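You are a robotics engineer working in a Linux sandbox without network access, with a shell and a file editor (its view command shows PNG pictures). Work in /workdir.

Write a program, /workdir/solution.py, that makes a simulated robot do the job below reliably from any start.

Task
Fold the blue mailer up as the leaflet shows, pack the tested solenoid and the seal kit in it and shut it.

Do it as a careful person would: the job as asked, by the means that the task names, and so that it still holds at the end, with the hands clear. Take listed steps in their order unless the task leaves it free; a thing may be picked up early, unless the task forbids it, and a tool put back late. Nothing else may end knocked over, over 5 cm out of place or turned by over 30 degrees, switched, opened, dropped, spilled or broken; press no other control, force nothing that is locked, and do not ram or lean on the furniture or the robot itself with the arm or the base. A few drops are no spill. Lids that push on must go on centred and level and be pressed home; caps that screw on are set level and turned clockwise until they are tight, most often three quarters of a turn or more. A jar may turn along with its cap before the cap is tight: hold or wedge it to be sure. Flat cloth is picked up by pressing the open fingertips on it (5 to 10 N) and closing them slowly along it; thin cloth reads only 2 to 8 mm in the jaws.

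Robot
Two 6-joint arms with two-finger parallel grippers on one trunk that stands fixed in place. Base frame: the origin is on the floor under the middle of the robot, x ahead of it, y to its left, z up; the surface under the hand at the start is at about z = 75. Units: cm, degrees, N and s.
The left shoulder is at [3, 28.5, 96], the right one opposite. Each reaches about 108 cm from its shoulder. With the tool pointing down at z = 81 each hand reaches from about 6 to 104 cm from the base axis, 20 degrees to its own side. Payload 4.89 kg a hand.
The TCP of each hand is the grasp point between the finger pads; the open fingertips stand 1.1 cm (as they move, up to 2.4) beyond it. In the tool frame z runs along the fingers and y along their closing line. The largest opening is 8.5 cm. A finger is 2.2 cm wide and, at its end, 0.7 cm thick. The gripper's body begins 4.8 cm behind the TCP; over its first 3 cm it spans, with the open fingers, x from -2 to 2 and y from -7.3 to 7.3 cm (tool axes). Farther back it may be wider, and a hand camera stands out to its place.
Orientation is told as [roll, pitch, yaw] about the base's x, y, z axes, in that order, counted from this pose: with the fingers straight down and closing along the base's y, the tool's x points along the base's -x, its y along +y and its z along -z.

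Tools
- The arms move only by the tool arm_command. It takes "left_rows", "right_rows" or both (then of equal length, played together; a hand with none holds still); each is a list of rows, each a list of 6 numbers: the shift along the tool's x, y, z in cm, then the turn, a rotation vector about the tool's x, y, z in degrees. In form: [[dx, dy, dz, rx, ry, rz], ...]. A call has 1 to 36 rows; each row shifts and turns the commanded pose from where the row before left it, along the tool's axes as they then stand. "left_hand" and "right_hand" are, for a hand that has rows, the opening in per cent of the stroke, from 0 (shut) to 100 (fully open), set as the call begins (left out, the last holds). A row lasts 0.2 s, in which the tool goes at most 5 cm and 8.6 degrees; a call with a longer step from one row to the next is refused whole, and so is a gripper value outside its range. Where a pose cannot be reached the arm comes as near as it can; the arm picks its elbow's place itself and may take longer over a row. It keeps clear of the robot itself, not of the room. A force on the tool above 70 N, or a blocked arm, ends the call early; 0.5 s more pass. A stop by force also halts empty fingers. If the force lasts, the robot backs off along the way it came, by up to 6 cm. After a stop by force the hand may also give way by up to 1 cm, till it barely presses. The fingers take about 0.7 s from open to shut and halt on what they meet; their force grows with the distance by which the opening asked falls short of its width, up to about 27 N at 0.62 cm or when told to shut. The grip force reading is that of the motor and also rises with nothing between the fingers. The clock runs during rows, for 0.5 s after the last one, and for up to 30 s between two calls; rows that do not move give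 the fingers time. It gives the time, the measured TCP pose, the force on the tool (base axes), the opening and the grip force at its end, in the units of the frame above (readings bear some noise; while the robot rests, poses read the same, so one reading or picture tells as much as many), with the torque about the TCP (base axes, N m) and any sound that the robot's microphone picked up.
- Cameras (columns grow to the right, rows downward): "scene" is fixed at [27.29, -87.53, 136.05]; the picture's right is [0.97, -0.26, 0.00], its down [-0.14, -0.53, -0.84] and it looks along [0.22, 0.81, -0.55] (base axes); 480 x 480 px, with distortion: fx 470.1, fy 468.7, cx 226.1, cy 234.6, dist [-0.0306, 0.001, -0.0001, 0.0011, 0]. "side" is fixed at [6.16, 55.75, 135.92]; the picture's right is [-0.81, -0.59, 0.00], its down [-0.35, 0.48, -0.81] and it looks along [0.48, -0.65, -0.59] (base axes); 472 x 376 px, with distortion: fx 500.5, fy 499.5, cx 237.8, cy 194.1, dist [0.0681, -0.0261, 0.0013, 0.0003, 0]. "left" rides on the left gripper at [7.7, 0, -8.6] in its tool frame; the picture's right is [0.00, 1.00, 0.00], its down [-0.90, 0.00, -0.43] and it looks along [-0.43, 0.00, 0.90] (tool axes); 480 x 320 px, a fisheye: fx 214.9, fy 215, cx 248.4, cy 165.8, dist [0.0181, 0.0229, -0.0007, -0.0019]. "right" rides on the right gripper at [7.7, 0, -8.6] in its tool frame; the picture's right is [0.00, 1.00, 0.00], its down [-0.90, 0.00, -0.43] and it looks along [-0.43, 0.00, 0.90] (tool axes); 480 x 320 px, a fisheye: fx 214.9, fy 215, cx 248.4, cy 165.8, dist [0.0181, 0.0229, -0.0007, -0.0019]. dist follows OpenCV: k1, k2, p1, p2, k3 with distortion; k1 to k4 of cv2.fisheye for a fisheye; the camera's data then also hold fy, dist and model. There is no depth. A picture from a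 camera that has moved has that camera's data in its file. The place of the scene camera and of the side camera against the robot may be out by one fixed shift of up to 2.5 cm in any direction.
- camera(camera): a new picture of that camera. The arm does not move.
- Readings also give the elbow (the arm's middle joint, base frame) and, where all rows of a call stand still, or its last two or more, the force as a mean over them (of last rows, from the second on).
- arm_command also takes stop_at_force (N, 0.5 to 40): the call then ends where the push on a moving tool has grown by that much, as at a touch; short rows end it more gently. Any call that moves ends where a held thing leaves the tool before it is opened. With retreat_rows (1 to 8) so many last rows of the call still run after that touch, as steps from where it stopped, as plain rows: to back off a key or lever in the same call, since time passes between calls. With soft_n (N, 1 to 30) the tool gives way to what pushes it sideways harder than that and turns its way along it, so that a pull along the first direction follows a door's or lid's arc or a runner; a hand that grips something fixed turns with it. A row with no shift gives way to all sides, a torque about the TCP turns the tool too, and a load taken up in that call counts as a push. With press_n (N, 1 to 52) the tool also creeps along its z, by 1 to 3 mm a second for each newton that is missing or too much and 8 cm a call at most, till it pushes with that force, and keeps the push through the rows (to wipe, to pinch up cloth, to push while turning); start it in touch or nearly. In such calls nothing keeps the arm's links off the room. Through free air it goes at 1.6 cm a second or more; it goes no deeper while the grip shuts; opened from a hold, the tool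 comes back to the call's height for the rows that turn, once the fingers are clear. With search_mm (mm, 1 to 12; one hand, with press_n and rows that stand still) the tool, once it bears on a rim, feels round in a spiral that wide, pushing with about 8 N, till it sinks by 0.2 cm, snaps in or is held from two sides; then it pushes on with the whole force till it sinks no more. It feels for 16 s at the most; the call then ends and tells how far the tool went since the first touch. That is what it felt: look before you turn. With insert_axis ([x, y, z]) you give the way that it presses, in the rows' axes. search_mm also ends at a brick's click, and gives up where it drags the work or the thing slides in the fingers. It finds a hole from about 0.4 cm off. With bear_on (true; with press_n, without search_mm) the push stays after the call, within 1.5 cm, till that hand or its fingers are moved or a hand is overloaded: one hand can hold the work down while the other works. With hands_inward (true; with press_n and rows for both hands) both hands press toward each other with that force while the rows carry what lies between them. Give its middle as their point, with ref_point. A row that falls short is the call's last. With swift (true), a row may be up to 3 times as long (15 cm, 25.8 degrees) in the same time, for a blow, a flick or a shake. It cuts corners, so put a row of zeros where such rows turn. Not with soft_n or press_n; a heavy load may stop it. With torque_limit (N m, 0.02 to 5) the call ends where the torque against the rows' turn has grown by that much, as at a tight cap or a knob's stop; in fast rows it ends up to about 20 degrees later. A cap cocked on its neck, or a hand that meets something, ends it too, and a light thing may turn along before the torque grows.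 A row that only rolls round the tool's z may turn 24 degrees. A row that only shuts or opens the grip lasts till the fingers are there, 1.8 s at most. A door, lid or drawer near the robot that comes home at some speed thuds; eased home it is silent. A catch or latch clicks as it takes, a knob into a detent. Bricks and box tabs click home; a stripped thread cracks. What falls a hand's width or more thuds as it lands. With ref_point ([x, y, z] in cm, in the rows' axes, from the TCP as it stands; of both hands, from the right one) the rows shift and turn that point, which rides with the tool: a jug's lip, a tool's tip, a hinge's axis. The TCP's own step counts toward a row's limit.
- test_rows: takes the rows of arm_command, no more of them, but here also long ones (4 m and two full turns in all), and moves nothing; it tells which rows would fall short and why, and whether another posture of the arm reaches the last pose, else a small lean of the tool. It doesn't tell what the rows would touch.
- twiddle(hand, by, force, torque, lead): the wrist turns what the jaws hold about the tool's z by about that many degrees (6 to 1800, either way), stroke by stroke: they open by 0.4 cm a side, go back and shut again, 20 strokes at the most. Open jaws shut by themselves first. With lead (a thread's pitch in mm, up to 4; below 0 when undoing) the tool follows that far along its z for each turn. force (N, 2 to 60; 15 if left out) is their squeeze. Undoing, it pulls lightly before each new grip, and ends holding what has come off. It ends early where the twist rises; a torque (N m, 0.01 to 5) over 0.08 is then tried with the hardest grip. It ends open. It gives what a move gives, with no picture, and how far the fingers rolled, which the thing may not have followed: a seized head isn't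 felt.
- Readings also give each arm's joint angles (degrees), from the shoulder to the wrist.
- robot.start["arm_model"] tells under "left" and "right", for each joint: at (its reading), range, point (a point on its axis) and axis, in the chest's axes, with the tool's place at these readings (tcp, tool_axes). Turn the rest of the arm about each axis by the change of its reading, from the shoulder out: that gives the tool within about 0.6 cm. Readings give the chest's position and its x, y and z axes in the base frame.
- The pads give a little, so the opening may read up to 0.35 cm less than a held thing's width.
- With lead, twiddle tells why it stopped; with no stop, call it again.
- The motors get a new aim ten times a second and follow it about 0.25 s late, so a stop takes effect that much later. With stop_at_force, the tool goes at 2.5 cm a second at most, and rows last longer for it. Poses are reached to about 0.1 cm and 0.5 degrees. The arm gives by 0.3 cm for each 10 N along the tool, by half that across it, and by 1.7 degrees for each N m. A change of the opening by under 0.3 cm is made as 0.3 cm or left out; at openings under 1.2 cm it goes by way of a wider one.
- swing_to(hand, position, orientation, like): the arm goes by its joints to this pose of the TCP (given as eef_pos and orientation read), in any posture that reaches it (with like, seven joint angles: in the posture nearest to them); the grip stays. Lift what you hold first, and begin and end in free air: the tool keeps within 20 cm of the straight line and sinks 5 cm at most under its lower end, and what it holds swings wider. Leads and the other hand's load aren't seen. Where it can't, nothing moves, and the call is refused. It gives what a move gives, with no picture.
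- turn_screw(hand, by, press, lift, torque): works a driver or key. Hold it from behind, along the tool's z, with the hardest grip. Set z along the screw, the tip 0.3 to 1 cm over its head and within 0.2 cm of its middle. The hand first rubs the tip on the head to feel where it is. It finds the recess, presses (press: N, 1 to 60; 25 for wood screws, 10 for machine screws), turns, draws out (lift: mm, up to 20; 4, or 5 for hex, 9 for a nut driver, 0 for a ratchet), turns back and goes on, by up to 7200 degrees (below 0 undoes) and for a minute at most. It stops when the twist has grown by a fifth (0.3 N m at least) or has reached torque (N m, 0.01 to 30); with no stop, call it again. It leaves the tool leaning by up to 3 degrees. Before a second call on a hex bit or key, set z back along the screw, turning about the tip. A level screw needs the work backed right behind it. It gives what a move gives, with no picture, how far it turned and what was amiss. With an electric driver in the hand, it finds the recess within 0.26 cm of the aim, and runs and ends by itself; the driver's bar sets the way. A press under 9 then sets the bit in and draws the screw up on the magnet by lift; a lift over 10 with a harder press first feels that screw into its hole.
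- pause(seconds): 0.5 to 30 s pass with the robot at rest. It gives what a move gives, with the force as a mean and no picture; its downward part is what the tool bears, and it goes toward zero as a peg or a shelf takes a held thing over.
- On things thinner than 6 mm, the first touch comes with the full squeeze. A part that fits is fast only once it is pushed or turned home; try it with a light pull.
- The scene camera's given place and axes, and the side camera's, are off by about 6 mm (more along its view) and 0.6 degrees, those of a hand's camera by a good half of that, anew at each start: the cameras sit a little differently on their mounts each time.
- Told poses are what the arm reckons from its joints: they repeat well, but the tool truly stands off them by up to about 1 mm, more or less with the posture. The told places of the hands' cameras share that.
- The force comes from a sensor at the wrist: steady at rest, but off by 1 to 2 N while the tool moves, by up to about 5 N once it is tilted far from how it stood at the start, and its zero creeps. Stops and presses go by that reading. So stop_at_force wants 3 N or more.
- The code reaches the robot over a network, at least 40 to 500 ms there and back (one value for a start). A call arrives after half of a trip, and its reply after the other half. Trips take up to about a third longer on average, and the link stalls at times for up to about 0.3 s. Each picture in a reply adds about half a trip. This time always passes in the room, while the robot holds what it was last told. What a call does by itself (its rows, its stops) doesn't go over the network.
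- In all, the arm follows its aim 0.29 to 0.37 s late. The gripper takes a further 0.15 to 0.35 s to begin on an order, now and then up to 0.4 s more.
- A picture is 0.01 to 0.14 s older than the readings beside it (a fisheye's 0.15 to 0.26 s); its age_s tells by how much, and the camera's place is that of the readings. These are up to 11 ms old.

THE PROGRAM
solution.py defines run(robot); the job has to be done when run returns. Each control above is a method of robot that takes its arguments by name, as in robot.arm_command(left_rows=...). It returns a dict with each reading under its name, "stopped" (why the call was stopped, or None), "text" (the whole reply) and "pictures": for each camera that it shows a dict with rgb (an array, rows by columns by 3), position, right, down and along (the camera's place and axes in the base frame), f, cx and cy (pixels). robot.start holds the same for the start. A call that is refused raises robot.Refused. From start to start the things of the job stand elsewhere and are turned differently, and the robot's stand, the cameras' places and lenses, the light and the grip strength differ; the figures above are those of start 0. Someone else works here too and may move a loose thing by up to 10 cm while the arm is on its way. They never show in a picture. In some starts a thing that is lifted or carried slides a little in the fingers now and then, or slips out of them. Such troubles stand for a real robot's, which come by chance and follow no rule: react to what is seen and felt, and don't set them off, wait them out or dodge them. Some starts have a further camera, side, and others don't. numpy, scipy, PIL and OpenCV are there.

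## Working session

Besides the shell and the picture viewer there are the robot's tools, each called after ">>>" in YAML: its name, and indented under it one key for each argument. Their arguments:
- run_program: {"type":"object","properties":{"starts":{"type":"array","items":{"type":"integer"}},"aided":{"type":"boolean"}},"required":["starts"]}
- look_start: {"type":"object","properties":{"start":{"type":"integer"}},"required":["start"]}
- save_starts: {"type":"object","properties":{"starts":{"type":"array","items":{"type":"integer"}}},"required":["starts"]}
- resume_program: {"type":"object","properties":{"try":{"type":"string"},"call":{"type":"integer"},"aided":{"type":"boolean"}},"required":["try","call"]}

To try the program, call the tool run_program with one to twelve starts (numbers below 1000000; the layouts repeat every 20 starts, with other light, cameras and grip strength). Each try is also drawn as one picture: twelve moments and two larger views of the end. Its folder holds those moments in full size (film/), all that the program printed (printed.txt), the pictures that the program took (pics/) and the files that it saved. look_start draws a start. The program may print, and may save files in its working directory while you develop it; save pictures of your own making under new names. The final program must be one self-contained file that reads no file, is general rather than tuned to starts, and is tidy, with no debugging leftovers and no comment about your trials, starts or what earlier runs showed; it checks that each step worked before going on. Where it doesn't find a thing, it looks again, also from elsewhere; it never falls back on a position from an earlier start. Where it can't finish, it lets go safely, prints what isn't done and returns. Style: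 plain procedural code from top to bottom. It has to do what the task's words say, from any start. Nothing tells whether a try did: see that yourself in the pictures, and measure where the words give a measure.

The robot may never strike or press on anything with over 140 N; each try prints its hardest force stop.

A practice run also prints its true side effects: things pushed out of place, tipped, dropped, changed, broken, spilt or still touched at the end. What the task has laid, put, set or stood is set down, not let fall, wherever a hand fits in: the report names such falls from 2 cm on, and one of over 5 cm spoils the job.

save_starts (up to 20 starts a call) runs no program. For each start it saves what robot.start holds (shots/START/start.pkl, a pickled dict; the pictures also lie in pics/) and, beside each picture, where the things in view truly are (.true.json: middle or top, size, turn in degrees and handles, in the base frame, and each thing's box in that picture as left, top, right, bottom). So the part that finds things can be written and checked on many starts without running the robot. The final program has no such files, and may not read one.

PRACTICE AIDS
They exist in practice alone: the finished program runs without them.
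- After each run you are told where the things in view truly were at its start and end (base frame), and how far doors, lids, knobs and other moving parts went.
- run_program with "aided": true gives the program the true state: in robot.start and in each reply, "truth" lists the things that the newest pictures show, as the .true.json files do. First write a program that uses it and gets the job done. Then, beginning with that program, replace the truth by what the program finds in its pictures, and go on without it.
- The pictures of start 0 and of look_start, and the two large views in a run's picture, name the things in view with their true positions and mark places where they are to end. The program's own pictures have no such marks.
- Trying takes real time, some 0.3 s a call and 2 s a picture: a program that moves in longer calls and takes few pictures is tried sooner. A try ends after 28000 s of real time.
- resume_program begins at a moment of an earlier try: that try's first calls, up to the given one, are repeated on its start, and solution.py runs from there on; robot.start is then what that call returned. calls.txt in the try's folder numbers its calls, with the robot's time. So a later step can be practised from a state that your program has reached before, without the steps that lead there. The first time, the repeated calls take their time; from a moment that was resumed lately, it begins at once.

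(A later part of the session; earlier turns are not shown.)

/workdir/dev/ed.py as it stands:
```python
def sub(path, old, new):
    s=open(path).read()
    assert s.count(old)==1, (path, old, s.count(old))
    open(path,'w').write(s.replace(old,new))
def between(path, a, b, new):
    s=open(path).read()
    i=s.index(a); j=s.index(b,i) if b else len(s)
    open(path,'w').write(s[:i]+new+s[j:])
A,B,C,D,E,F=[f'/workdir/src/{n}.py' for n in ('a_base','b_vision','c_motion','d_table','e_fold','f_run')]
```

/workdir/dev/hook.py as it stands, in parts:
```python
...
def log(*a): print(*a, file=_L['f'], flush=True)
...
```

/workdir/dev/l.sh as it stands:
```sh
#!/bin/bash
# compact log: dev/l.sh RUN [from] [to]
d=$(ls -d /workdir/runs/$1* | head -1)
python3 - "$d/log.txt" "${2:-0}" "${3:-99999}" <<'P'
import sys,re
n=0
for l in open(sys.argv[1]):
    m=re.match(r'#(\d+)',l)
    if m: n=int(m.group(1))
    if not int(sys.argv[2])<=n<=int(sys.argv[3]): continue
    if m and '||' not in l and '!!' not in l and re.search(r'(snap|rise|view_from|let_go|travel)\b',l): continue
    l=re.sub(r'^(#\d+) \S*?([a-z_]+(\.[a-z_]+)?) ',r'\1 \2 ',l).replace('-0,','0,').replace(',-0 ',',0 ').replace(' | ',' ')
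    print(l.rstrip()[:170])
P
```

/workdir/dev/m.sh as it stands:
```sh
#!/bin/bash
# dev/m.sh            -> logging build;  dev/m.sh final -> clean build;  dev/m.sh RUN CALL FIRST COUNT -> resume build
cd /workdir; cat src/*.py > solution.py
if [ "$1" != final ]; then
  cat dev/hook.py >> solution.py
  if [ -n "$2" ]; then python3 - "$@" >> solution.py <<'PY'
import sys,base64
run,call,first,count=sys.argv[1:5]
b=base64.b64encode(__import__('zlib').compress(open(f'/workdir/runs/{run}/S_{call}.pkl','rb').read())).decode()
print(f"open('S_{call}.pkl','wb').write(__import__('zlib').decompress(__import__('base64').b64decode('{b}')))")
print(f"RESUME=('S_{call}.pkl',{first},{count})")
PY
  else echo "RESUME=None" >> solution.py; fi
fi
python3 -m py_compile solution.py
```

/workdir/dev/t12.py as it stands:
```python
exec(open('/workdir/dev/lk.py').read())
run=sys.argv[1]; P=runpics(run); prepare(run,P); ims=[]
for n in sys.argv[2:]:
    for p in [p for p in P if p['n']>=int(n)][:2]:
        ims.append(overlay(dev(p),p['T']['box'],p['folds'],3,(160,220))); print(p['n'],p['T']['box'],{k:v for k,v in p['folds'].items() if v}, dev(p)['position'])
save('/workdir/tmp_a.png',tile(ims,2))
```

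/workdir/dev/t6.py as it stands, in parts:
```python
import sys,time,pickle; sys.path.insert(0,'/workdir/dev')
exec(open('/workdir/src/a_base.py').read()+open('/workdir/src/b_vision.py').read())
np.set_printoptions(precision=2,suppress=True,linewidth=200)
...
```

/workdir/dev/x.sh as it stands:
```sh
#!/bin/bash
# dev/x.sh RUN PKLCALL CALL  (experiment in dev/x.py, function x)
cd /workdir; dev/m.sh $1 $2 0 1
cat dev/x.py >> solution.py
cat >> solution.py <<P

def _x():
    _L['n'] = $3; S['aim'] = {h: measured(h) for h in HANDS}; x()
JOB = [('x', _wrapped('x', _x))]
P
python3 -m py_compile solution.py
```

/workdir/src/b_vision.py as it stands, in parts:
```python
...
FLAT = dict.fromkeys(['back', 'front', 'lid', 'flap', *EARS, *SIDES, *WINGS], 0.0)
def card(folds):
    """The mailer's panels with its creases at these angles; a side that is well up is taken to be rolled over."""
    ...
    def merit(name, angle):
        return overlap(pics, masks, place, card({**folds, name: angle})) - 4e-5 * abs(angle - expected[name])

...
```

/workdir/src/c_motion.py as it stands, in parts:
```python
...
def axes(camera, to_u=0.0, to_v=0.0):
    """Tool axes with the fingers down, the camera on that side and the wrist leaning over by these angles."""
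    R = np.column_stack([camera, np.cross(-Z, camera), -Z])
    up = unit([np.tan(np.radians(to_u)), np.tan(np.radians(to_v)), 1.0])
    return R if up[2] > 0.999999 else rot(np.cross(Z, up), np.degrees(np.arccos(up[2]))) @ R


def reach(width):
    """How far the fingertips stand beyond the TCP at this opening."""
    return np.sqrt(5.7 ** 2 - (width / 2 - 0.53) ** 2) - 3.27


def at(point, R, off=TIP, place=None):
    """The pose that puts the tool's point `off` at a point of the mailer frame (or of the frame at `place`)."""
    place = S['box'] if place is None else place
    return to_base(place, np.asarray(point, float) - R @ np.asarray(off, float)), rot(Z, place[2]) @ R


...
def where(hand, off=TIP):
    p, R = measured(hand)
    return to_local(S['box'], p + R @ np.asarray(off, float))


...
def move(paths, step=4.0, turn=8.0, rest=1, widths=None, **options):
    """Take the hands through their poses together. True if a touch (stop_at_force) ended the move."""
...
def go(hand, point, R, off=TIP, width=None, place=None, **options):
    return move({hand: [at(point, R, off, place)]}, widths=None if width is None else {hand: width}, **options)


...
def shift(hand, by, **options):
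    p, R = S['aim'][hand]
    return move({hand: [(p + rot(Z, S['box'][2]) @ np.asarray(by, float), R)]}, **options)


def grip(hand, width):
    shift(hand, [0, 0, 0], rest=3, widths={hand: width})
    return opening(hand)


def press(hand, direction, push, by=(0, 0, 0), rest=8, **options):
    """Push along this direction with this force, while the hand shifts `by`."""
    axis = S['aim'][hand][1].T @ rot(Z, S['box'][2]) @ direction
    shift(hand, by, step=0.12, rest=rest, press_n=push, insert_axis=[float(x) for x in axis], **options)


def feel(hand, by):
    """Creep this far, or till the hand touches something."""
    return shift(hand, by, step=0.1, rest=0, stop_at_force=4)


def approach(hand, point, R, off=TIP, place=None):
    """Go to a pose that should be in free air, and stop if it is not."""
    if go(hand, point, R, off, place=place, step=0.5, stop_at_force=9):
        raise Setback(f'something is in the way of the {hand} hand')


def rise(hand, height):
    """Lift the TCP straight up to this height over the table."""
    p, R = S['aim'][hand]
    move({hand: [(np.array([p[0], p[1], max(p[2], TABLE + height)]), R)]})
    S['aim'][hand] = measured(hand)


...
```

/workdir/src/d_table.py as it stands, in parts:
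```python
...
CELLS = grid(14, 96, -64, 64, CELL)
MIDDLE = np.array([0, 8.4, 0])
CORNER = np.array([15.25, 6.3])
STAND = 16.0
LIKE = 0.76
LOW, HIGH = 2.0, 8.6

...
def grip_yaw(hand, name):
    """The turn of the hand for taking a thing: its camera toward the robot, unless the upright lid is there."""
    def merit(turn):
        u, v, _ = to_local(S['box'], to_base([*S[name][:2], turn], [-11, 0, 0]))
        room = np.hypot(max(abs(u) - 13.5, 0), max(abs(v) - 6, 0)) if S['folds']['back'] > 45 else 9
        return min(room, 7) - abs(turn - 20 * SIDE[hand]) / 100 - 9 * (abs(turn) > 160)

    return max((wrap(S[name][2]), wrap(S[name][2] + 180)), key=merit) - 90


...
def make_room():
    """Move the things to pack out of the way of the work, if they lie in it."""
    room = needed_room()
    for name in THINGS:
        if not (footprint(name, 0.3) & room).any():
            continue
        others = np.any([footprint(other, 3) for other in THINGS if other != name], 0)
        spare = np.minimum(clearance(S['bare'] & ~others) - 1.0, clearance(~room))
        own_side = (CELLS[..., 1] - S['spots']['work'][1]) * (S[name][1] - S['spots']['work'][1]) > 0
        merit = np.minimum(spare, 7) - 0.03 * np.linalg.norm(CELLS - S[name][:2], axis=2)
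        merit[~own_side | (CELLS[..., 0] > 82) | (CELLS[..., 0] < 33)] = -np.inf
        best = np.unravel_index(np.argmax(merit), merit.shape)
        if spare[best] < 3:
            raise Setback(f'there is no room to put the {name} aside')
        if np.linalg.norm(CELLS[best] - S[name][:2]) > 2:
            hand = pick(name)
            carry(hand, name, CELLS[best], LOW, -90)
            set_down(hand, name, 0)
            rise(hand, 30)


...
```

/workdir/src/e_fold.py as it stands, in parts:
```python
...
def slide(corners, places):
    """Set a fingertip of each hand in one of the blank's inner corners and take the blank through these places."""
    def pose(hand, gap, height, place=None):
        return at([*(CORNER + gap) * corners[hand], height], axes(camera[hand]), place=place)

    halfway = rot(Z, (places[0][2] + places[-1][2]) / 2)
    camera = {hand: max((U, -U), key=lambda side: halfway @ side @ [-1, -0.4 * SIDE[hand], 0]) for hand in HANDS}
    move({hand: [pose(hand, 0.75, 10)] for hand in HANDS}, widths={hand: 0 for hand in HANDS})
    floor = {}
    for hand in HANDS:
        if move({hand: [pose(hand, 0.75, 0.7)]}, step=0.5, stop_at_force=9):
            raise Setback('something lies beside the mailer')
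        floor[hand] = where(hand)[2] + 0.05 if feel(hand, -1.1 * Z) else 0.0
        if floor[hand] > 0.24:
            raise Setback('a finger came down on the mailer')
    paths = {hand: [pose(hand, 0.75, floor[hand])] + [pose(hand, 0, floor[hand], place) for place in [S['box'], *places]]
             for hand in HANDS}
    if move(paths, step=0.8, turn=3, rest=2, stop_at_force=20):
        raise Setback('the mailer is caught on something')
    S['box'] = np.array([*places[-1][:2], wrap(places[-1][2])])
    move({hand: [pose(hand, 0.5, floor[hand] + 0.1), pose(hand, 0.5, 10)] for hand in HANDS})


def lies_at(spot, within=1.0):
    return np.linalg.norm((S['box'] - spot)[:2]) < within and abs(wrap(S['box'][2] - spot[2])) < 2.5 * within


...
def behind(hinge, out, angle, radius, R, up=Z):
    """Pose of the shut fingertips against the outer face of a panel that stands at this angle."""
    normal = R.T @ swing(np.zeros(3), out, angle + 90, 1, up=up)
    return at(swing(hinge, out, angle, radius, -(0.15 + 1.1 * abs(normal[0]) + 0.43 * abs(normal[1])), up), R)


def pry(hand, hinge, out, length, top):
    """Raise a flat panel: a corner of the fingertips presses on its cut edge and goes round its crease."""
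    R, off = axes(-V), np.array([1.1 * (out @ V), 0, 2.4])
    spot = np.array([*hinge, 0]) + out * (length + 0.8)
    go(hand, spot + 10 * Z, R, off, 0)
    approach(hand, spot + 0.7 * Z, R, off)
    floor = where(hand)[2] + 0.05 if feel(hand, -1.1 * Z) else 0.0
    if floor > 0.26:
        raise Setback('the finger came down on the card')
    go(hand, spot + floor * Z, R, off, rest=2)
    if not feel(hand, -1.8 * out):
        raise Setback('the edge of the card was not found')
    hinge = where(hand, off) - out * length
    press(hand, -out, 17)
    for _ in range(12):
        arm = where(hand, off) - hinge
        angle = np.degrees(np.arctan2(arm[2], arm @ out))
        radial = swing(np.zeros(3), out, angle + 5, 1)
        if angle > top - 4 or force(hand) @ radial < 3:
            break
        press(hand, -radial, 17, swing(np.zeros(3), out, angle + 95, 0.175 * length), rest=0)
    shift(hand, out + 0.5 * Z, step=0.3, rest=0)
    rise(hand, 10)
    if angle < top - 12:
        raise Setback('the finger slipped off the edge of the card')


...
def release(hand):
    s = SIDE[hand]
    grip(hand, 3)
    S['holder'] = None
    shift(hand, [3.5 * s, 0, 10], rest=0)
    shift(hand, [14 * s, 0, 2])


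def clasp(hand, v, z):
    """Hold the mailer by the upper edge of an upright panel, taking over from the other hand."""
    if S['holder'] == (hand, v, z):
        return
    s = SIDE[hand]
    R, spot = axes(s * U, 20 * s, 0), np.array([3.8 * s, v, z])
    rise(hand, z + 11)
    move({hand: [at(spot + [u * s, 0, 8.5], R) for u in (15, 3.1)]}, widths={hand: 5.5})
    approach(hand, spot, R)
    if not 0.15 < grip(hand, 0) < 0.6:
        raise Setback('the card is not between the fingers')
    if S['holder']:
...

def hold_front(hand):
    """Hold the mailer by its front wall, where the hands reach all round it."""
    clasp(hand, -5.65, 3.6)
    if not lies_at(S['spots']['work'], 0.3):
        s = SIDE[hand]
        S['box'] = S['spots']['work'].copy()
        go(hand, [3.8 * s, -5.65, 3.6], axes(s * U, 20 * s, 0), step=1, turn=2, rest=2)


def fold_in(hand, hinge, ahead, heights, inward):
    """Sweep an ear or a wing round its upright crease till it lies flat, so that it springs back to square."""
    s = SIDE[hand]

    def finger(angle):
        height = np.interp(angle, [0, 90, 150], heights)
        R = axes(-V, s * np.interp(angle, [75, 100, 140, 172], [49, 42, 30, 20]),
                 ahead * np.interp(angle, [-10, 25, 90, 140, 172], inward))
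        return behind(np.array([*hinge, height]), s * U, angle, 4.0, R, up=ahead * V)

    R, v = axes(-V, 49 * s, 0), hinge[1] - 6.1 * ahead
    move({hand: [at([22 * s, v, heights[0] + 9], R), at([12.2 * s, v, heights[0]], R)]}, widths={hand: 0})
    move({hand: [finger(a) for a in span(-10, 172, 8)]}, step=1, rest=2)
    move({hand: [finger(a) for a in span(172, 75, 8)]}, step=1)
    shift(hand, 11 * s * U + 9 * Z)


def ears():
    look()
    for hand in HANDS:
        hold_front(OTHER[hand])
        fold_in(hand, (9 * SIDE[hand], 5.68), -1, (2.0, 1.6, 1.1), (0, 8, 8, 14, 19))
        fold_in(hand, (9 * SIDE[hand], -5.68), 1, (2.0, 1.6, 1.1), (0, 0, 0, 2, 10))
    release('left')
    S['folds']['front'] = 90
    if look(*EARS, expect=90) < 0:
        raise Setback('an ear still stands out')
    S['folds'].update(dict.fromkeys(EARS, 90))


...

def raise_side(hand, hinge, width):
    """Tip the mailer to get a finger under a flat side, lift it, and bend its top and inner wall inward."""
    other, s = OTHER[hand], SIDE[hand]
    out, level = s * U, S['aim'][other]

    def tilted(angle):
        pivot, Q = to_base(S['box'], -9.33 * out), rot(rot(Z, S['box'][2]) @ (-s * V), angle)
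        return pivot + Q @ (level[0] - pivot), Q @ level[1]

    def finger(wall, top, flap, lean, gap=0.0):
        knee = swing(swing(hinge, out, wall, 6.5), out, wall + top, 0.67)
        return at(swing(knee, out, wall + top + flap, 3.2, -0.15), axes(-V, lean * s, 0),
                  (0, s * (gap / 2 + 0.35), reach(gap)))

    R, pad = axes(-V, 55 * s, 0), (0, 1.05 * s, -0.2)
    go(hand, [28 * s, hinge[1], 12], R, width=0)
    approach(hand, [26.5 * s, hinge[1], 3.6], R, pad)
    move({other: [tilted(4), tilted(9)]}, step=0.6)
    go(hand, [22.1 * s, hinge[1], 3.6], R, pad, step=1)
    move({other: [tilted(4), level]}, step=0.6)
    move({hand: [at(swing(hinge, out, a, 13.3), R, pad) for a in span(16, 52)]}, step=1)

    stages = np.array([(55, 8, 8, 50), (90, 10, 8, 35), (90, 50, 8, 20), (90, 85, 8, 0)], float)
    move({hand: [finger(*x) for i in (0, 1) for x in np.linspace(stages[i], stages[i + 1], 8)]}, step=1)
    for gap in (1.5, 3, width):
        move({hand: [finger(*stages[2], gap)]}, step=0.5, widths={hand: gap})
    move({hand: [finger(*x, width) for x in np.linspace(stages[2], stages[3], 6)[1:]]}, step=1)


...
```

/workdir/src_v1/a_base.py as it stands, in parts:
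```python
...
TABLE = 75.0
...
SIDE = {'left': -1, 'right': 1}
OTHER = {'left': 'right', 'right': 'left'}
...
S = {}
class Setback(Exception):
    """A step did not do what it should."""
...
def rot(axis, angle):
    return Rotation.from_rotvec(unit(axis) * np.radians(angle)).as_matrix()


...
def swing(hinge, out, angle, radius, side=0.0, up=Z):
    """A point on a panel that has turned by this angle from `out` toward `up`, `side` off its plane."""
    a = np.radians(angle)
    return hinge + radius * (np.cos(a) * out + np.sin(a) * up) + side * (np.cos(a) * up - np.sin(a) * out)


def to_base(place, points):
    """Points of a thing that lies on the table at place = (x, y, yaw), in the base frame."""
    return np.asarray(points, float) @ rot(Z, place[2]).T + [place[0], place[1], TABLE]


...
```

```bash
cd /workdir; python3 - <<'P'
import re,glob
for d in sorted(glob.glob('runs/056*')):
    out=d.split('start')[1]+':'
    for l in open(d+'/log.txt'):
        if l.startswith('=='): out+=' |'+l.split()[3][:2] if len(l.split())>3 else ' |'
        m=re.search(r'@@ mailer.*? err \[(.*?)\] mech \[(.*?)\]',l)
        if m:
            e,k=[list(map(float,g.split())) for g in m.groups()]
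            out+=' %d/%d'%(round(e[1]*10),round(k[1]*10)) if abs(k[1])<3 else ''
        m=re.search(r'cal err \[(.*?)\] \[(.*?)\] \[(.*?)\]',l)
        if m: out+=' cal '+' '.join(m.group(1).split())
    print(out[:330])
P
dev/l.sh 056_start19 171 218 | cut -c1-130 | grep -E "@@|box"
```

```text
17: |ma cal -0.04 -0.01 0.47 |th -1/0 0/-1 -2/3 -2/-2 -2/-1 -2/-2 |ba -2/-2 -2/-2 -2/-2 -2/-3 |fr -1/-2 -1/0 -1/-1 |ea -1/-1 -1/-2 |si -1/-1 -1/-1 |so -1/-1 -1/-2 |se -1/-1 |se -1/-1 |se -1/-1 |se -2/-1 |se -1/-2 |se -1/-1
19: |ma cal -0.04 0.24 0.36 |th 3/2 2/3 3/0 3/3 2/-1 2/2 |ba 2/2 2/2 2/2 1/1 |fr 2/1 |fr 2/-1 3/-1 |fr 4/3 6/3 |ea 5/6 4/6 |si 0/4 |si -1/-1 |si 1/-2 |si 1/1 |si 0/1 |si 1/0
3: |ma cal -0.05 0.15 -0.72 |th 1/2 1/1 2/-1 2/2 |ba 2/2 2/2 2/2 1/0 |fr 2/1 1/0 |fr 2/1 2/1 |ea 2/2 2/2 |si 2/2 2/3 |so 2/2 1/-3 |se 1/1 2/1 |li 2/2 1/0 |li 2/4
5: |ma cal 0.02 0.05 0.17 |th 0/0 |th 0/0 0/0 0/0 1/0 |ba 0/1 0/0 0/0 0/-2 |fr 0/0 1/0 0/-1 |ea 0/0 0/0 |si -1/0 0/0 |so 0/0 0/-1 |se 0/0 0/0 |li 0/0 -1/0 |li 0/0
6: |ma -2/-24 -2/-24 cal 0.05 0.01 -0.22 |th 1/0 0/1 1/-2 1/1 0/0 0/0 |ba 0/0 0/0 0/0 0/-1 |fr 0/0 0/0 0/0 |ea 0/0 0/0 |si -1/0 0/0 |so 0/0 -1/-3 |se -1/-1 0/-1 |li 0/0 -2/0 |li -1/-1
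84: |ma 0/-13 2/-13 cal -0.13 0.24 0.21 |th 3/2 2/3 1/0 2/1 |ba 1/2 1/1 1/1 1/0 |fr 1/1 1/0 0/1 |ea 0/0 0/1 |si 0/0 0/-2 |so 0/0 |so 0/0 1/-1 |se 1/1 1/1 |li 0/1 0/0 |li -1/0
  @@ mailer [ 50.35  -6.49 -90.12] err [-0.05  0.41 -0.12] mech [-0.41  0.34  0.44] f1 b88 0.954
#185 pry.press l -2.6,-12.7,0.0 F-4,-16,3 || box[50.8,-6.9,75.1]-91
#190 pry.press l -2.6,-9.9,5.2 F-7,-15,13 || FW=53 box[51.1,-6.9,75.1]-91
#204 front_wall.let_go r 1.0,2.2,1.0 F0,-1,0 || box[50.8,-6.9,75.1]-91
  @@ mailer [ 50.74  -6.32 -91.85] err [-0.06  0.58 -0.85] mech [0.01 0.29 0.88] f94 b87 0.896
  @@ mailer [ 50.79  -6.37 -91.98] err [-0.01  0.53 -0.98] mech [-0.06  0.58 -0.85] b87 0.896
#217 ears.hold_front r 3.8,-5.6,3.6 F0,0,0 w0.28 || box[50.1,-7.7,75.2]-90
```

```bash
cd /workdir; ls -t dev | tr '\n' ' '; grep -l -i "6.05\|5.5" dev/*.py; grep -n "6\.05" -B6 -A22 $(grep -l "6\.05" dev/*.py | head -1) | head -70
```

```text
e1.py t13.py t12.py lk.py t11.py t10.py t9.py s.sh t8.py hook.py ed.py t7.py t6.py t5.py t4.py x.py t3.py x.sh l.sh t2.py m.sh t1.py x7.py stages.py lib.py x6.py x5.py b.sh x4.py x3.py x2.py show.py last.sh x1.py tools.py dev/stages.py
dev/t10.py
dev/t11.py
dev/t4.py
dev/x1.py
dev/x3.py
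dev/x5.py
```

```bash
cd /workdir; cat > dev/geo.py <<'P'
exec(''.join(open(f'/workdir/src/{n}.py').read() for n in ('a_base','b_vision','c_motion','d_table','e_fold')))
from scipy.spatial import cKDTree
np.set_printoptions(precision=1,suppress=True,linewidth=200)
S['box']=np.zeros(3)
def hull():
    P=[]
    for d in np.arange(3.5,12,.4):
        y=np.interp(d,[0,3.75,5.5,8.8,10,12],[.43,1.4,3.3,6.05,6.05,4]); x=np.interp(d,[0,3.75,5,12],[1.1,1.1,2,2])
        P+=[(a,b,2.39-d) for a in np.linspace(-x,x,7) for b in np.linspace(-y,y,17)]
    for d in np.arange(10,26,.5):
        r=3.75 if d<16 else 5
        P+=[(r*np.cos(a),r*np.sin(a),2.39-d) for a in np.linspace(0,6.28,30)]
    P+=[(x,y,2.39-d) for x in np.arange(4,11.1,.5) for y in (-2.5,0,2.5) for d in (10,11.5,13,14.5)]
    return np.array(P)
G=hull()
def fill(p):
    c=p.mean(0); return np.vstack([c+(q-c)*t for q in [np.vstack([np.linspace(a,b,3) for a,b in zip(p,np.roll(p,-1,0))])] for t in np.linspace(.1,1,8)])
def body(pose): p,R=pose; return G@R.T+p-[0,0,TABLE]
def trees(folds):
    c=card({**FLAT,**folds}); return dict(wing=cKDTree(fill(c[7])),lid=cKDTree(fill(np.vstack(c[4]))),front=cKDTree(np.vstack([fill(c[8]),fill(c[10])])))
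def sweep(lean,inward,heights=(2.0,1.6,1.1),bw=84):
    T=trees({'back':bw,'front':90,'right front ear':-36}); s=1; out=[]
    for a in (-10,0,15,30,45,60,75,90,110,140,172):
        R=axes(-V,np.interp(a,*lean),-np.interp(a,*inward))
        B=body(behind(np.array([9,5.68,np.interp(a,[0,90,150],heights)]),U,a,4.0,R,up=-V))
        out.append([T[k].query(B)[0].min() for k in ('wing','lid','front')]+[B[:,2].min()])
    return np.array(out).T
if __name__=='__main__':
    for bw in (84,92): print(sweep(([75,100,140,172],[49,42,30,20]),([-10,25,90,140,172],(0,8,8,14,19)),bw=bw))
    print(sweep(([60,100,140,172],[56,44,30,20]),([-10,25,90,140,172],(0,8,8,14,19)),heights=(2.4,1.7,1.1)))
P
python3 dev/geo.py
```

```text
[[1.8 2.  2.3 2.4 2.7 3.2 3.5 3.4 3.1 2.8 2.2]
 [6.4 6.7 6.9 6.8 6.6 6.1 5.4 4.4 3.7 3.2 2. ]
 [9.2 8.6 7.7 6.9 6.4 5.8 5.1 4.  2.9 1.3 0.4]
 [3.1 3.1 2.9 2.8 2.7 2.7 2.6 3.  3.1 3.3 3.5]]
[[1.8 2.  2.2 2.2 1.8 1.7 2.1 2.3 1.8 1.4 0.8]
 [6.5 6.7 6.9 6.8 6.5 5.8 4.9 3.7 2.8 2.3 0.8]
 [9.2 8.6 7.7 6.9 6.4 5.8 5.1 4.  2.9 1.3 0.4]
 [3.1 3.1 2.9 2.8 2.7 2.7 2.6 3.  3.1 3.3 3.5]]
[[2.8 3.1 3.3 3.3 3.4 3.6 3.5 3.4 3.2 2.8 2.2]
 [6.8 7.  7.2 7.2 7.  6.6 5.6 4.5 3.8 3.2 2. ]
 [9.7 9.2 8.3 7.6 7.  6.3 5.3 4.1 2.9 1.3 0.4]
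 [2.3 2.3 2.1 1.9 1.8 1.7 2.4 2.8 3.1 3.3 3.5]]
```

```bash
cd /workdir; dev/l.sh 056_start19 213 235 | cut -c1-130 | grep -v approach; dev/l.sh 056_start5 175 198 | grep -E "fold_in|box" | cut -c1-130 | tail -9
```

```text
#214 hold_front.clasp r 6.9,-5.6,12.1 F0,0,0 w5.52
#216 clasp.grip r 3.7,-5.7,3.6 F1,0,0 w0.28 || FW=90
#217 ears.hold_front r 3.8,-5.6,3.6 F0,0,0 w0.28 || box[50.1,-7.7,75.2]-90
#218 ears.fold_in l -12.3,11.8,2.0 F0,2,-1
#219 ears.fold_in l -5.2,3.9,1.1 F0,0,-1 || BW=83 LBE=166
#220 ears.fold_in l -10.9,2.0,1.7 F1,2,-2 || LBE=88
#221 ears.fold_in l -21.8,2.1,10.7 F1,2,-2
#222 ears.fold_in l -12.3,-11.8,2.0 F1,2,-2
#223 ears.fold_in l -5.3,-3.9,1.1 F0,2,0 || LFE=170
#224 ears.fold_in l -10.8,-2.0,1.7 F1,2,-2 || LFE=90
#225 ears.fold_in l -21.8,-2.0,10.7 F1,2,-2
#227 hold_front.clasp l -6.9,-5.7,12.1 F0,1,0 w5.48
#229 clasp.grip l -3.8,-5.7,3.6 F0,3,-1 w0.28
#230 release.grip r 3.8,-5.7,3.6 F0,0,0 w3.0
#231 clasp.release r 7.3,-5.6,13.6 F0,0,0 w3.0
#232 clasp.release r 21.3,-5.7,15.7 F0,-1,0 w3.0
#233 ears.fold_in r 12.2,11.8,1.9 F2,-1,2
#234 ears.fold_in r 5.2,4.0,1.0 F0,-1,0 || BW=67 LID=-1 RBE=168 RLW=44
#235 ears.fold_in r 10.8,2.0,1.7 F0,-1,1 || RBE=89
#183 ears.fold_in l -21.8,2.0,10.7 F1,-1,2
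#184 ears.fold_in l -12.1,-11.8,1.9 F0,-1,2
#185 ears.fold_in l -5.2,-3.9,1.1 F0,1,1 || LFE=172
#186 ears.fold_in l -10.7,-2.1,1.7 F1,0,2 || LFE=95
#187 ears.fold_in l -21.7,-2.1,10.7 F1,-1,1
#195 ears.fold_in r 12.2,11.8,1.9 F2,-1,0
#196 ears.fold_in r 5.2,4.0,1.1 F1,-2,1 || RBE=169
#197 ears.fold_in r 10.8,2.1,1.6 F1,-1,0 || RBE=90
#198 ears.fold_in r 21.8,2.1,10.6 F1,-1,0
```

```bash
cd /workdir; sed -i 's/p\[.folds.\],3,(160,220))/p["folds"],3,(130,220))/' dev/t12.py; python3 dev/t12.py 056_start19 208 | cut -c1-60
```

```text
211 [ 50.8  -6.9 -91. ] {'back': 87.0, 'front': 93.0, 'lid':
212 [ 50.8  -6.9 -91. ] {'back': 87.0, 'front': 93.0, 'lid':
```

View /workdir/tmp_a.png

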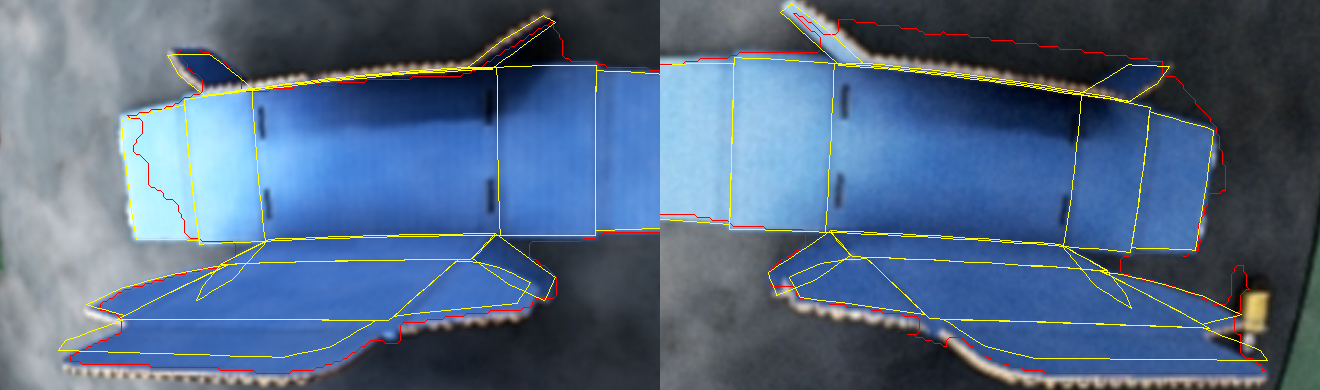

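```bash
cd /workdir; sed -i 's/ 052_start10//' dev/runs.txt; sed -i 's/^    E=np.array(E); /    E=np.array(E or [[0,0,0,0,1]]); /' dev/t14.py; python3 dev/t14.py $(cat dev/runs.txt) 2>&1 | tail -2; cat > dev/variant.py <<'P'
exec(open('/workdir/src/b_vision.py').read().replace("shade = (tone.mean(2) < -0.7) & (tone[..., 2] - tone[..., 0] > 0.2)","shade = pic['tone'].mean(2) < -0.85").replace("[0, 1, 1.5]","[0, .95, 1]"))
P
python3 dev/t14.py $(cat dev/runs.txt) 2>&1 | tail -2; rm dev/variant.py
```

```text
19 -.20 .44 -.8 2 .93 | 17 .24 -.17 .9 4 .92 | 3 .37 .26 -.4 4 .78 | 5 .48 .21 .3 3 .92 | 6 .61 .10 -1.0 4 .74 | 84 -.27 .26 .5 3 .83 | 16 .32 .26 -.8 4 .93 | 1 .61 .13 1.3 -3 .83 | 0 .44 .34 .6 4 .93 | 11 .54 .38 -1.0 -3 .88
rms [0.25 0.15]
19 .33 .63 -.9 3 .90 | 17 -.24 -.13 .8 2 .91 | 3 .31 .23 -.4 4 .93 | 5 .38 .20 .3 3 .94 | 6 .51 -.17 -1.0 4 .90 | 84 -.27 .27 .5 2 .91 | 16 .30 .26 -.8 4 .92 | 1 .48 .19 1.2 -3 .92 | 0 .44 .38 .7 -6 .91 | 11 .59 .40 -1.2 -3 .87
rms [0.24 0.16]
```

```bash
cd /workdir; for t in 1.1 1.3; do cat > dev/variant.py <<P
exec(open('/workdir/src/b_vision.py').read().replace("shade = (tone.mean(2) < -0.7) & (tone[..., 2] - tone[..., 0] > 0.2)","shade = tone.mean(2) < -$t + 1.5*np.clip(tone[..., 2] - tone[..., 0],0,0.3)"))
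P
python3 dev/t14.py $(cat dev/runs.txt) 2>&1 | tail -2; done; rm dev/variant.py
```

```text
19 .35 .52 .8 3 .91 | 17 .25 -.18 .8 2 .91 | 3 .39 .26 -.4 4 .94 | 5 .46 .21 .4 3 .94 | 6 .58 .14 -1.0 4 .91 | 84 -.27 .26 .5 2 .94 | 16 .31 .26 -.8 4 .93 | 1 .53 .11 1.2 -3 .93 | 0 .44 .35 .6 -6 .91 | 11 .51 .39 -1.0 -3 .87
rms [0.25 0.16]
19 .27 .41 -.8 2 .92 | 17 .26 -.13 .8 2 .92 | 3 .35 .24 -.4 4 .95 | 5 .41 .20 .3 3 .94 | 6 .58 -.14 -1.0 4 .93 | 84 -.27 .31 .5 2 .94 | 16 .30 .26 -.8 4 .94 | 1 .54 .15 1.2 3 .93 | 0 .43 .42 .4 -6 .91 | 11 .45 .35 -1.3 -3 .89
rms [0.25 0.15]
```

```bash
cd /workdir; cat > dev/e1.py <<'P'
from ed import *
sub(B,"shade = (tone.mean(2) < -0.7) & (tone[..., 2] - tone[..., 0] > 0.2)","shade = tone.mean(2) < 1.5 * np.clip(tone[..., 2] - tone[..., 0], 0, 0.3) - 1.3")
sub(D,"CORNER = np.array([15.25, 6.3])","CORNER = np.array([15.32, 6.3])")
sub(E,"stop_at_force=20","stop_at_force=28")
# reach near the arm's own base
sub(D,"STAND = 16.0\n","STAND = 16.0\nARM_BASE = {'left': (6, 42), 'right': (6, -42)}\n")
sub(D,'''    """The turn of the hand for taking a thing: its camera toward the robot, unless the upright lid is there."""''',
 '''    """The turn of the hand for taking a thing: its camera toward the robot, unless that cramps the arm or meets the lid."""''')
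sub(D,"        return min(room, 7) - abs(turn - 20 * SIDE[hand]) / 100 - 9 * (abs(turn) > 160)\n",
"""        wrist = np.linalg.norm(to_base([*S[name][:2], turn], [-4.3, 0, 0])[:2] - ARM_BASE[hand])
        return min(room, 7) + min(wrist, 31) - abs(turn - 20 * SIDE[hand]) / 100 - 9 * (abs(turn) > 160)
""")
sub(D,"""        merit[~own_side | (CELLS[..., 0] > 82) | (CELLS[..., 0] < 33)] = -np.inf
""","""        cramped = np.any([np.linalg.norm(CELLS - base, axis=2) < 36 for base in ARM_BASE.values()], 0)
        merit[~own_side | cramped | (CELLS[..., 0] > 82)] = -np.inf
""")
between(E,"def pry(","    hinge = where(hand, off) - out * length",'''def find_edge(hand, edge, out):
    """Set the fingertips on the table beside a cut edge of the flat card, and creep up to it."""
    R, spot = axes(-V), edge + 1.7 * out
    go(hand, spot + 10 * Z, R, width=0)
    approach(hand, spot + 0.7 * Z, R)
    floor = where(hand)[2] + 0.05 if feel(hand, -1.1 * Z) else 0.0
    if floor > 0.26:
        raise Setback('the finger came down on the card')
    go(hand, spot + floor * Z, R, rest=2)
    if not feel(hand, -2.2 * out):
        raise Setback('the edge of the card was not found')


def pry(hand, hinge, out, length, top):
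    """Raise a flat panel: a corner of the fingertips presses on its cut edge and goes round its crease."""
    off = np.array([1.1 * (out @ V), 0, 2.4])
    find_edge(hand, np.array([*hinge, 0]) + out * (length + 0.2), out)
''')
sub(E,"    press(hand, -out, 17)\n","    shift(hand, -0.4 * out, step=0.1)\n    press(hand, -out, 17)\n")
between(E,"def hold_front(","def fold_in(",'''def hold_front(hand):
    """Hold the mailer by its front wall where the hands reach all round it; the other hand feels where its side ends."""
    s, other = SIDE[hand], OTHER[hand]
    clasp(hand, -5.65, 3.6)
    if not lies_at(S['spots']['work'], 0.8):
        S['box'] = S['spots']['work'].copy()
        go(hand, [3.8 * s, -5.65, 3.6], axes(s * U, 20 * s, 0), step=1, turn=2, rest=2)
    if S['folds'][other + ' side'] < 20:
        end = np.array([-23.33 * s, 0, 0])
        find_edge(other, end, -s * U)
        S['box'][:2] = to_base(S['box'], (where(other) - end) * U)[:2]
        shift(other, -1.5 * s * U + Z, step=0.5, rest=0)
        rise(other, 10)


''')
sub(E,"np.interp(angle, [75, 100, 140, 172], [49, 42, 30, 20])","np.interp(angle, [60, 100, 140, 172], [54, 43, 30, 20])")
sub(E,"axes(-V, 49 * s, 0), hinge[1]","axes(-V, 54 * s, 0), hinge[1]")
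sub(E,"-1, (2.0, 1.6, 1.1)","-1, (2.4, 1.7, 1.1)")
sub(E," 1, (2.0, 1.6, 1.1)"," 1, (2.4, 1.7, 1.1)")
between(E,"    s = SIDE[hand]\n    R, spot = rot(Z, 7 * s)","def raise_side(",'''    s = SIDE[hand]

    def on_wing(back, sweep, away=(0, 0, 0)):
        crease = np.array([8.23 * s, 5.65 + 12.35 * np.tan(np.radians(90 - back)), 12.5])
        return at(swing(crease, s * U, sweep, 3.3, up=V) + away, rot(Z, sweep * s) @ axes(s * U, 20 * s, 0))

    back = np.clip(S['folds']['back'], 62, 88.4)
    rise(hand, 20)
    move({hand: [on_wing(back, 0, [u * s, 0, 6]) for u in (12, 2.2)]}, widths={hand: 6.5})
    if move({hand: [on_wing(back, 0)]}, step=0.5, stop_at_force=9) or not 0.15 < grip(hand, 0) < 0.6:
        raise Setback("the lid's wing is not between the fingers")
    move({hand: [on_wing(88.4, 18)]}, step=0.4, turn=3, rest=2)
    S['folds']['back'] = 88.4
    grip(hand, 3.5)
    shift(hand, [12 * s, 1.5, 3])


''')
P
cd dev; python3 e1.py; cd ..; cat > dev/x.py <<'P'
def x():
    S['holder']=('left',-5.65,3.6); S['box']=S['spots']['work'].copy(); hand='right'
    grip(hand,0.5)
    for k in range(3): shift(hand,-0.25*Z,step=0.15)
    grip(hand,1.6)
    for k in range(3): shift(hand,-0.3*Z,step=0.15)
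    grip(hand,3); rise(hand,12)
P
dev/x.sh 056_start19 287 309
```

```text
(no output)
```

>>> resume_program:
  try: "056_start19"
  call: 309
  aided: true

```text
start 19: the program ran to its end; ended at 793 s after 10 calls; force stops 1, the hardest at 70 N; side effects: post box front is still touched; picture: runs/057_start19/film.png
truly, at the start (base frame, cm): blue mailer middle [49.1, -4.4, 75.1], turned 146.0 degrees; tested solenoid middle [52.2, 22.4, 76.2], turned -106.0 degrees; blue mailer inside top [48.9, -4.7, 75.3], turned 146.0 degrees; seal kit middle [41.4, -38.7, 75.9], turned -67.0 degrees; blue mailer left lid wing middle [48.2, -25.0, 75.1], turned to 0.0 degrees (shut 90.0, open 0.0); blue mailer left back ear middle [53.8, -18.1, 75.1], turned to 0.0 degrees (shut 90.0, open 0.0); blue mailer left inner wall middle [65.5, -15.3, 75.1], turned to 0.0 degrees (shut 90.0, open 0.0); blue mailer left wall top middle [62.6, -13.4, 75.1], turned to 0.0 degrees (shut 90.0, open 0.0); blue mailer left outer wall middle [59.6, -11.4, 75.1], turned to -0.0 degrees (shut 90.0, open 0.0); blue mailer lid middle [39.3, -19.1, 75.1], turned to -0.0 degrees (shut 90.0, open 0.0); blue mailer back wall middle [44.2, -11.8, 75.1], turned to -0.0 degrees (shut 90.0, open 0.0); blue mailer tuck flap middle [34.7, -26.1, 75.1], turned to -0.0 degrees (shut 90.0, open 0.0); blue mailer front wall middle [54.0, 3.0, 75.1], turned to 0.0 degrees (shut 90.0, open 0.0); red spool middle [43.5, -50.1, 77.6], turned -90.0 degrees; blue mailer right front ear middle [44.4, 9.3, 75.1], turned to -0.0 degrees (shut 90.0, open 0.0); blue mailer left front ear middle [63.5, -3.5, 75.1], turned to -0.0 degrees (shut 90.0, open 0.0)
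truly, at the end (base frame, cm): blue mailer middle [50.0, -6.8, 75.2], turned -90.0 degrees; tested solenoid middle [61.2, 23.7, 76.2], turned -81.0 degrees; blue mailer inside top [50.4, -6.8, 75.4], turned -90.0 degrees; seal kit middle [53.0, -52.5, 75.9], turned 0.0 degrees; blue mailer right inner wall middle [50.0, -17.2, 82.2], turned to 71.6 degrees (shut 90.0, open 0.0); blue mailer front wall middle [44.4, -6.8, 78.5], turned to 89.9 degrees (shut 90.0, open 0.0); blue mailer left front ear middle [46.9, 2.2, 78.3], turned to 89.6 degrees (shut 90.0, open 0.0); blue mailer right wall top middle [50.0, -20.2, 80.8], turned to 35.9 degrees (shut 90.0, open 0.0); blue mailer right lid wing middle [55.9, -17.3, 87.3], turned to 10.9 degrees (shut 90.0, open 0.0); blue mailer right front ear middle [46.9, -15.8, 78.4], turned to 89.1 degrees (shut 90.0, open 0.0); blue mailer right outer wall middle [50.0, -18.2, 77.9], turned to 51.8 degrees (shut 90.0, open 0.0); blue mailer right back ear middle [53.4, -15.9, 78.5], turned to 88.3 degrees (shut 90.0, open 0.0); blue mailer left back ear middle [53.4, 2.3, 78.4], turned to 87.0 degrees (shut 90.0, open 0.0); blue mailer left outer wall middle [50.1, 5.8, 75.2], turned to 0.8 degrees (shut 90.0, open 0.0); blue mailer lid middle [56.4, -6.8, 87.2], turned to 0.9 degrees (shut 90.0, open 0.0); blue mailer back wall middle [55.9, -6.8, 78.5], turned to 86.5 degrees (shut 90.0, open 0.0)
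truly, parts that move: blue mailer left lid wing turns from 90 (shut) to 0 (open) degrees: 0 at the start, 0 to 0.1 on the way, 0.1 at the end; blue mailer left back ear turns from 90 (shut) to 0 (open) degrees: 0 at the start, -76.7 to 165.9 on the way, 87 at the end; blue mailer left inner wall turns from 90 (shut) to 0 (open) degrees: 0 at the start, -0.1 to 0.1 on the way, 0 at the end; blue mailer left wall top turns from 90 (shut) to 0 (open) degrees: 0 at the start, 0 to 0.2 on the way, 0.2 at the end; blue mailer left outer wall turns from 90 (shut) to 0 (open) degrees: -0 at the start, -0 to 9.4 on the way, 0.8 at the end; blue mailer lid turns from 90 (shut) to 0 (open) degrees: -0 at the start, -2.2 to 6.5 on the way, 0.9 at the end; blue mailer back wall turns from 90 (shut) to 0 (open) degrees: -0 at the start, -0.1 to 163 on the way, 86.5 at the end; blue mailer tuck flap turns from 90 (shut) to 0 (open) degrees: -0 at the start, -15.3 to 80.1 on the way, 5.5 at the end
The mailer is folded, packed and shut.
```

```bash
cd /workdir; dev/l.sh 057 | cut -c1-150; tail -2 runs/057*/log.txt | cut -c1-150
```

```text
== x 287
#310 x.grip r 9.1,-1.6,1.5 F-6,0,5 w1.2 || BW=87 FW=90 LBE=87 LFE=90 RBE=90 RFE=90 RIW=118 RLW=11 ROW=90 RWT=61 box[50.1,-7.0,75.2]-90 kit[53.0,-52.5,
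#311 _x.x r 9.1,-1.6,1.4 F-5,0,10 w1.2
#312 _x.x r 9.0,-1.5,1.4 F-3,-3,17 w1.2
#313 _x.x r 9.0,-1.5,1.4 F-5,-4,24 w1.24
#314 x.grip r 8.9,-1.6,1.5 F-1,0,0 w1.6 || RWT=58
#315 _x.x r 9.2,-1.6,0.4 F-4,0,6 w1.64 || RIW=113 RWT=67
#316 _x.x r 9.2,-1.6,0.4 F-3,-2,13 w1.6
#317 _x.x r 9.2,-1.5,0.3 F-5,-3,20 w1.68
#318 x.grip r 9.1,-1.6,0.5 F-1,0,0 w3.0 || RWT=60
#319 x.rise r 9.2,-1.6,8.7 F0,0,0 w3.0 || RIW=72 ROW=52 RWT=36
#318 _x.x.grip | r 9.1,-1.6,0.5 F-1,0,0 w3.0 || RWT=60
#319 _x.x.rise | r 9.2,-1.6,8.7 F-0,-0,-0 w3.0 || RIW=72 ROW=52 RWT=36
```

```bash
cd /workdir; cat > dev/x.py <<'P'
def x():
    S['holder']=('left',-5.65,3.6); S['box']=S['spots']['work'].copy(); hand='right'; s=1
    grip(hand,1.5)
    R=axes(-V,0,-28)
    go(hand,[9.1*s,2.5,2.6],R,step=0.5,turn=4)
    feel(hand,-1.8*Z)
    for k in range(3): shift(hand,-0.35*Z,step=0.15)
    shift(hand,1.5*Z,step=0.4)
    grip(hand,3); rise(hand,12)
P
dev/x.sh 056_start19 287 309
```

```text
(no output)
```

>>> resume_program:
  try: "056_start19"
  call: 309
  aided: true

```text
start 19: the program ran to its end; ended at 792 s after 9 calls; force stops 0; side effects: post box front is still touched; picture: runs/058_start19/film.png
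truly, at the start (base frame, cm): blue mailer middle [49.1, -4.4, 75.1], turned 146.0 degrees; tested solenoid middle [52.2, 22.4, 76.2], turned -106.0 degrees; blue mailer inside top [48.9, -4.7, 75.3], turned 146.0 degrees; seal kit middle [41.4, -38.7, 75.9], turned -67.0 degrees; blue mailer left lid wing middle [48.2, -25.0, 75.1], turned to 0.0 degrees (shut 90.0, open 0.0); blue mailer left back ear middle [53.8, -18.1, 75.1], turned to 0.0 degrees (shut 90.0, open 0.0); blue mailer left inner wall middle [65.5, -15.3, 75.1], turned to 0.0 degrees (shut 90.0, open 0.0); blue mailer left wall top middle [62.6, -13.4, 75.1], turned to 0.0 degrees (shut 90.0, open 0.0); blue mailer left outer wall middle [59.6, -11.4, 75.1], turned to -0.0 degrees (shut 90.0, open 0.0); blue mailer lid middle [39.3, -19.1, 75.1], turned to -0.0 degrees (shut 90.0, open 0.0); blue mailer back wall middle [44.2, -11.8, 75.1], turned to -0.0 degrees (shut 90.0, open 0.0); blue mailer tuck flap middle [34.7, -26.1, 75.1], turned to -0.0 degrees (shut 90.0, open 0.0); blue mailer front wall middle [54.0, 3.0, 75.1], turned to 0.0 degrees (shut 90.0, open 0.0); red spool middle [43.5, -50.1, 77.6], turned -90.0 degrees; blue mailer right front ear middle [44.4, 9.3, 75.1], turned to -0.0 degrees (shut 90.0, open 0.0); blue mailer left front ear middle [63.5, -3.5, 75.1], turned to -0.0 degrees (shut 90.0, open 0.0)
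truly, at the end (base frame, cm): blue mailer middle [50.1, -6.9, 75.2], turned -90.0 degrees; tested solenoid middle [61.2, 23.7, 76.2], turned -81.0 degrees; blue mailer inside top [50.5, -6.9, 75.3], turned -90.0 degrees; seal kit middle [53.0, -52.5, 75.9], turned 0.0 degrees; blue mailer right lid wing middle [56.1, -17.5, 87.2], turned to 10.9 degrees (shut 90.0, open 0.0); blue mailer front wall middle [44.5, -6.9, 78.4], turned to 89.7 degrees (shut 90.0, open 0.0); blue mailer right inner wall middle [50.1, -17.3, 82.2], turned to 71.8 degrees (shut 90.0, open 0.0); blue mailer left front ear middle [47.0, 2.1, 78.3], turned to 89.6 degrees (shut 90.0, open 0.0); blue mailer right wall top middle [50.1, -20.3, 80.7], turned to 34.6 degrees (shut 90.0, open 0.0); blue mailer right outer wall middle [50.1, -18.3, 77.8], turned to 51.8 degrees (shut 90.0, open 0.0); blue mailer right front ear middle [47.0, -16.0, 78.3], turned to 89.1 degrees (shut 90.0, open 0.0); blue mailer left back ear middle [53.5, 2.2, 78.4], turned to 87.0 degrees (shut 90.0, open 0.0); blue mailer lid middle [56.5, -6.9, 87.1], turned to 0.7 degrees (shut 90.0, open 0.0); blue mailer left outer wall middle [50.2, 5.7, 75.2], turned to 0.5 degrees (shut 90.0, open 0.0); blue mailer back wall middle [56.0, -6.9, 78.4], turned to 86.2 degrees (shut 90.0, open 0.0); blue mailer tuck flap middle [56.7, -6.9, 95.5], turned to 5.5 degrees (shut 90.0, open 0.0)
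truly, parts that move: blue mailer left lid wing turns from 90 (shut) to 0 (open) degrees: 0 at the start, 0 to 0 on the way, 0 at the end; blue mailer left back ear turns from 90 (shut) to 0 (open) degrees: 0 at the start, 0 to 87.1 on the way, 87 at the end; blue mailer left inner wall turns from 90 (shut) to 0 (open) degrees: 0 at the start, 0 to 0 on the way, 0 at the end; blue mailer left wall top turns from 90 (shut) to 0 (open) degrees: 0 at the start, 0 to 0.2 on the way, 0.2 at the end; blue mailer left outer wall turns from 90 (shut) to 0 (open) degrees: -0 at the start, -0 to 0.6 on the way, 0.5 at the end; blue mailer lid turns from 90 (shut) to 0 (open) degrees: -0 at the start, -0 to 0.9 on the way, 0.7 at the end; blue mailer back wall turns from 90 (shut) to 0 (open) degrees: -0 at the start, -0 to 86.6 on the way, 86.2 at the end; blue mailer tuck flap turns from 90 (shut) to 0 (open) degrees: -0 at the start, -0 to 5.5 on the way, 5.5 at the end
The mailer is folded, packed and shut.
```

```bash
cd /workdir; cut -c1-150 runs/058*/log.txt
```

```text
== x 287
#310 _x.x.grip | r 9.0,-1.6,1.5 F-1,1,0 w1.48 || BW=87 FW=90 LBE=87 LFE=90 RFE=90 RIW=118 RLW=11 ROW=90 RWT=60 box[50.0,-6.8,75.2]-90 kit[53.0,-52.5,7
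#311 _x.x | r 9.3,2.4,2.3 F-6,-3,-1 w1.52 || RIW=120 box[50.3,-6.9,75.3]-90
#312 _x.x.feel | r 9.4,2.5,2.0 F-4,-1,-1 w1.52 touch
#313 _x.x | r 9.3,2.5,1.8 F-5,0,1 w1.52
#314 _x.x | r 9.4,2.5,1.4 F-4,-1,2 w1.52
#315 _x.x | r 9.3,2.6,1.2 F-5,1,4 w1.52
#316 _x.x | r 9.4,2.5,2.5 F-4,0,-3 w1.52
#317 _x.x.grip | r 9.4,2.5,2.6 F-2,1,-1 w3.0 || RIW=115 RWT=56
#318 _x.x.rise | r 9.4,2.5,10.0 F-1,0,-1 w3.0 || RIW=72 ROW=52 RWT=35 TF=6
```

```bash
cd /workdir; cat > dev/x.py <<'P'
def x():
    S['holder']=('left',-5.65,3.6); S['box']=S['spots']['work'].copy(); hand='right'; s=1
    grip(hand,2.0); out=U; front=-1.6*V; R = axes(-V, -6 * s, 0)
    for width in (2.0,0.85): go(hand, front + 9.52 * out + 5.9 * Z, R, (0, -s * max(width, 1.3) / 2, reach(width) - 3.75), width, step=0.5, rest=3)
    for k in range(4): shift(hand,-0.45*Z,step=0.15)
    shift(hand,0.9*Z,step=0.4)
    grip(hand,3); rise(hand,12)
P
dev/x.sh 056_start19 287 309
```

```text
(no output)
```

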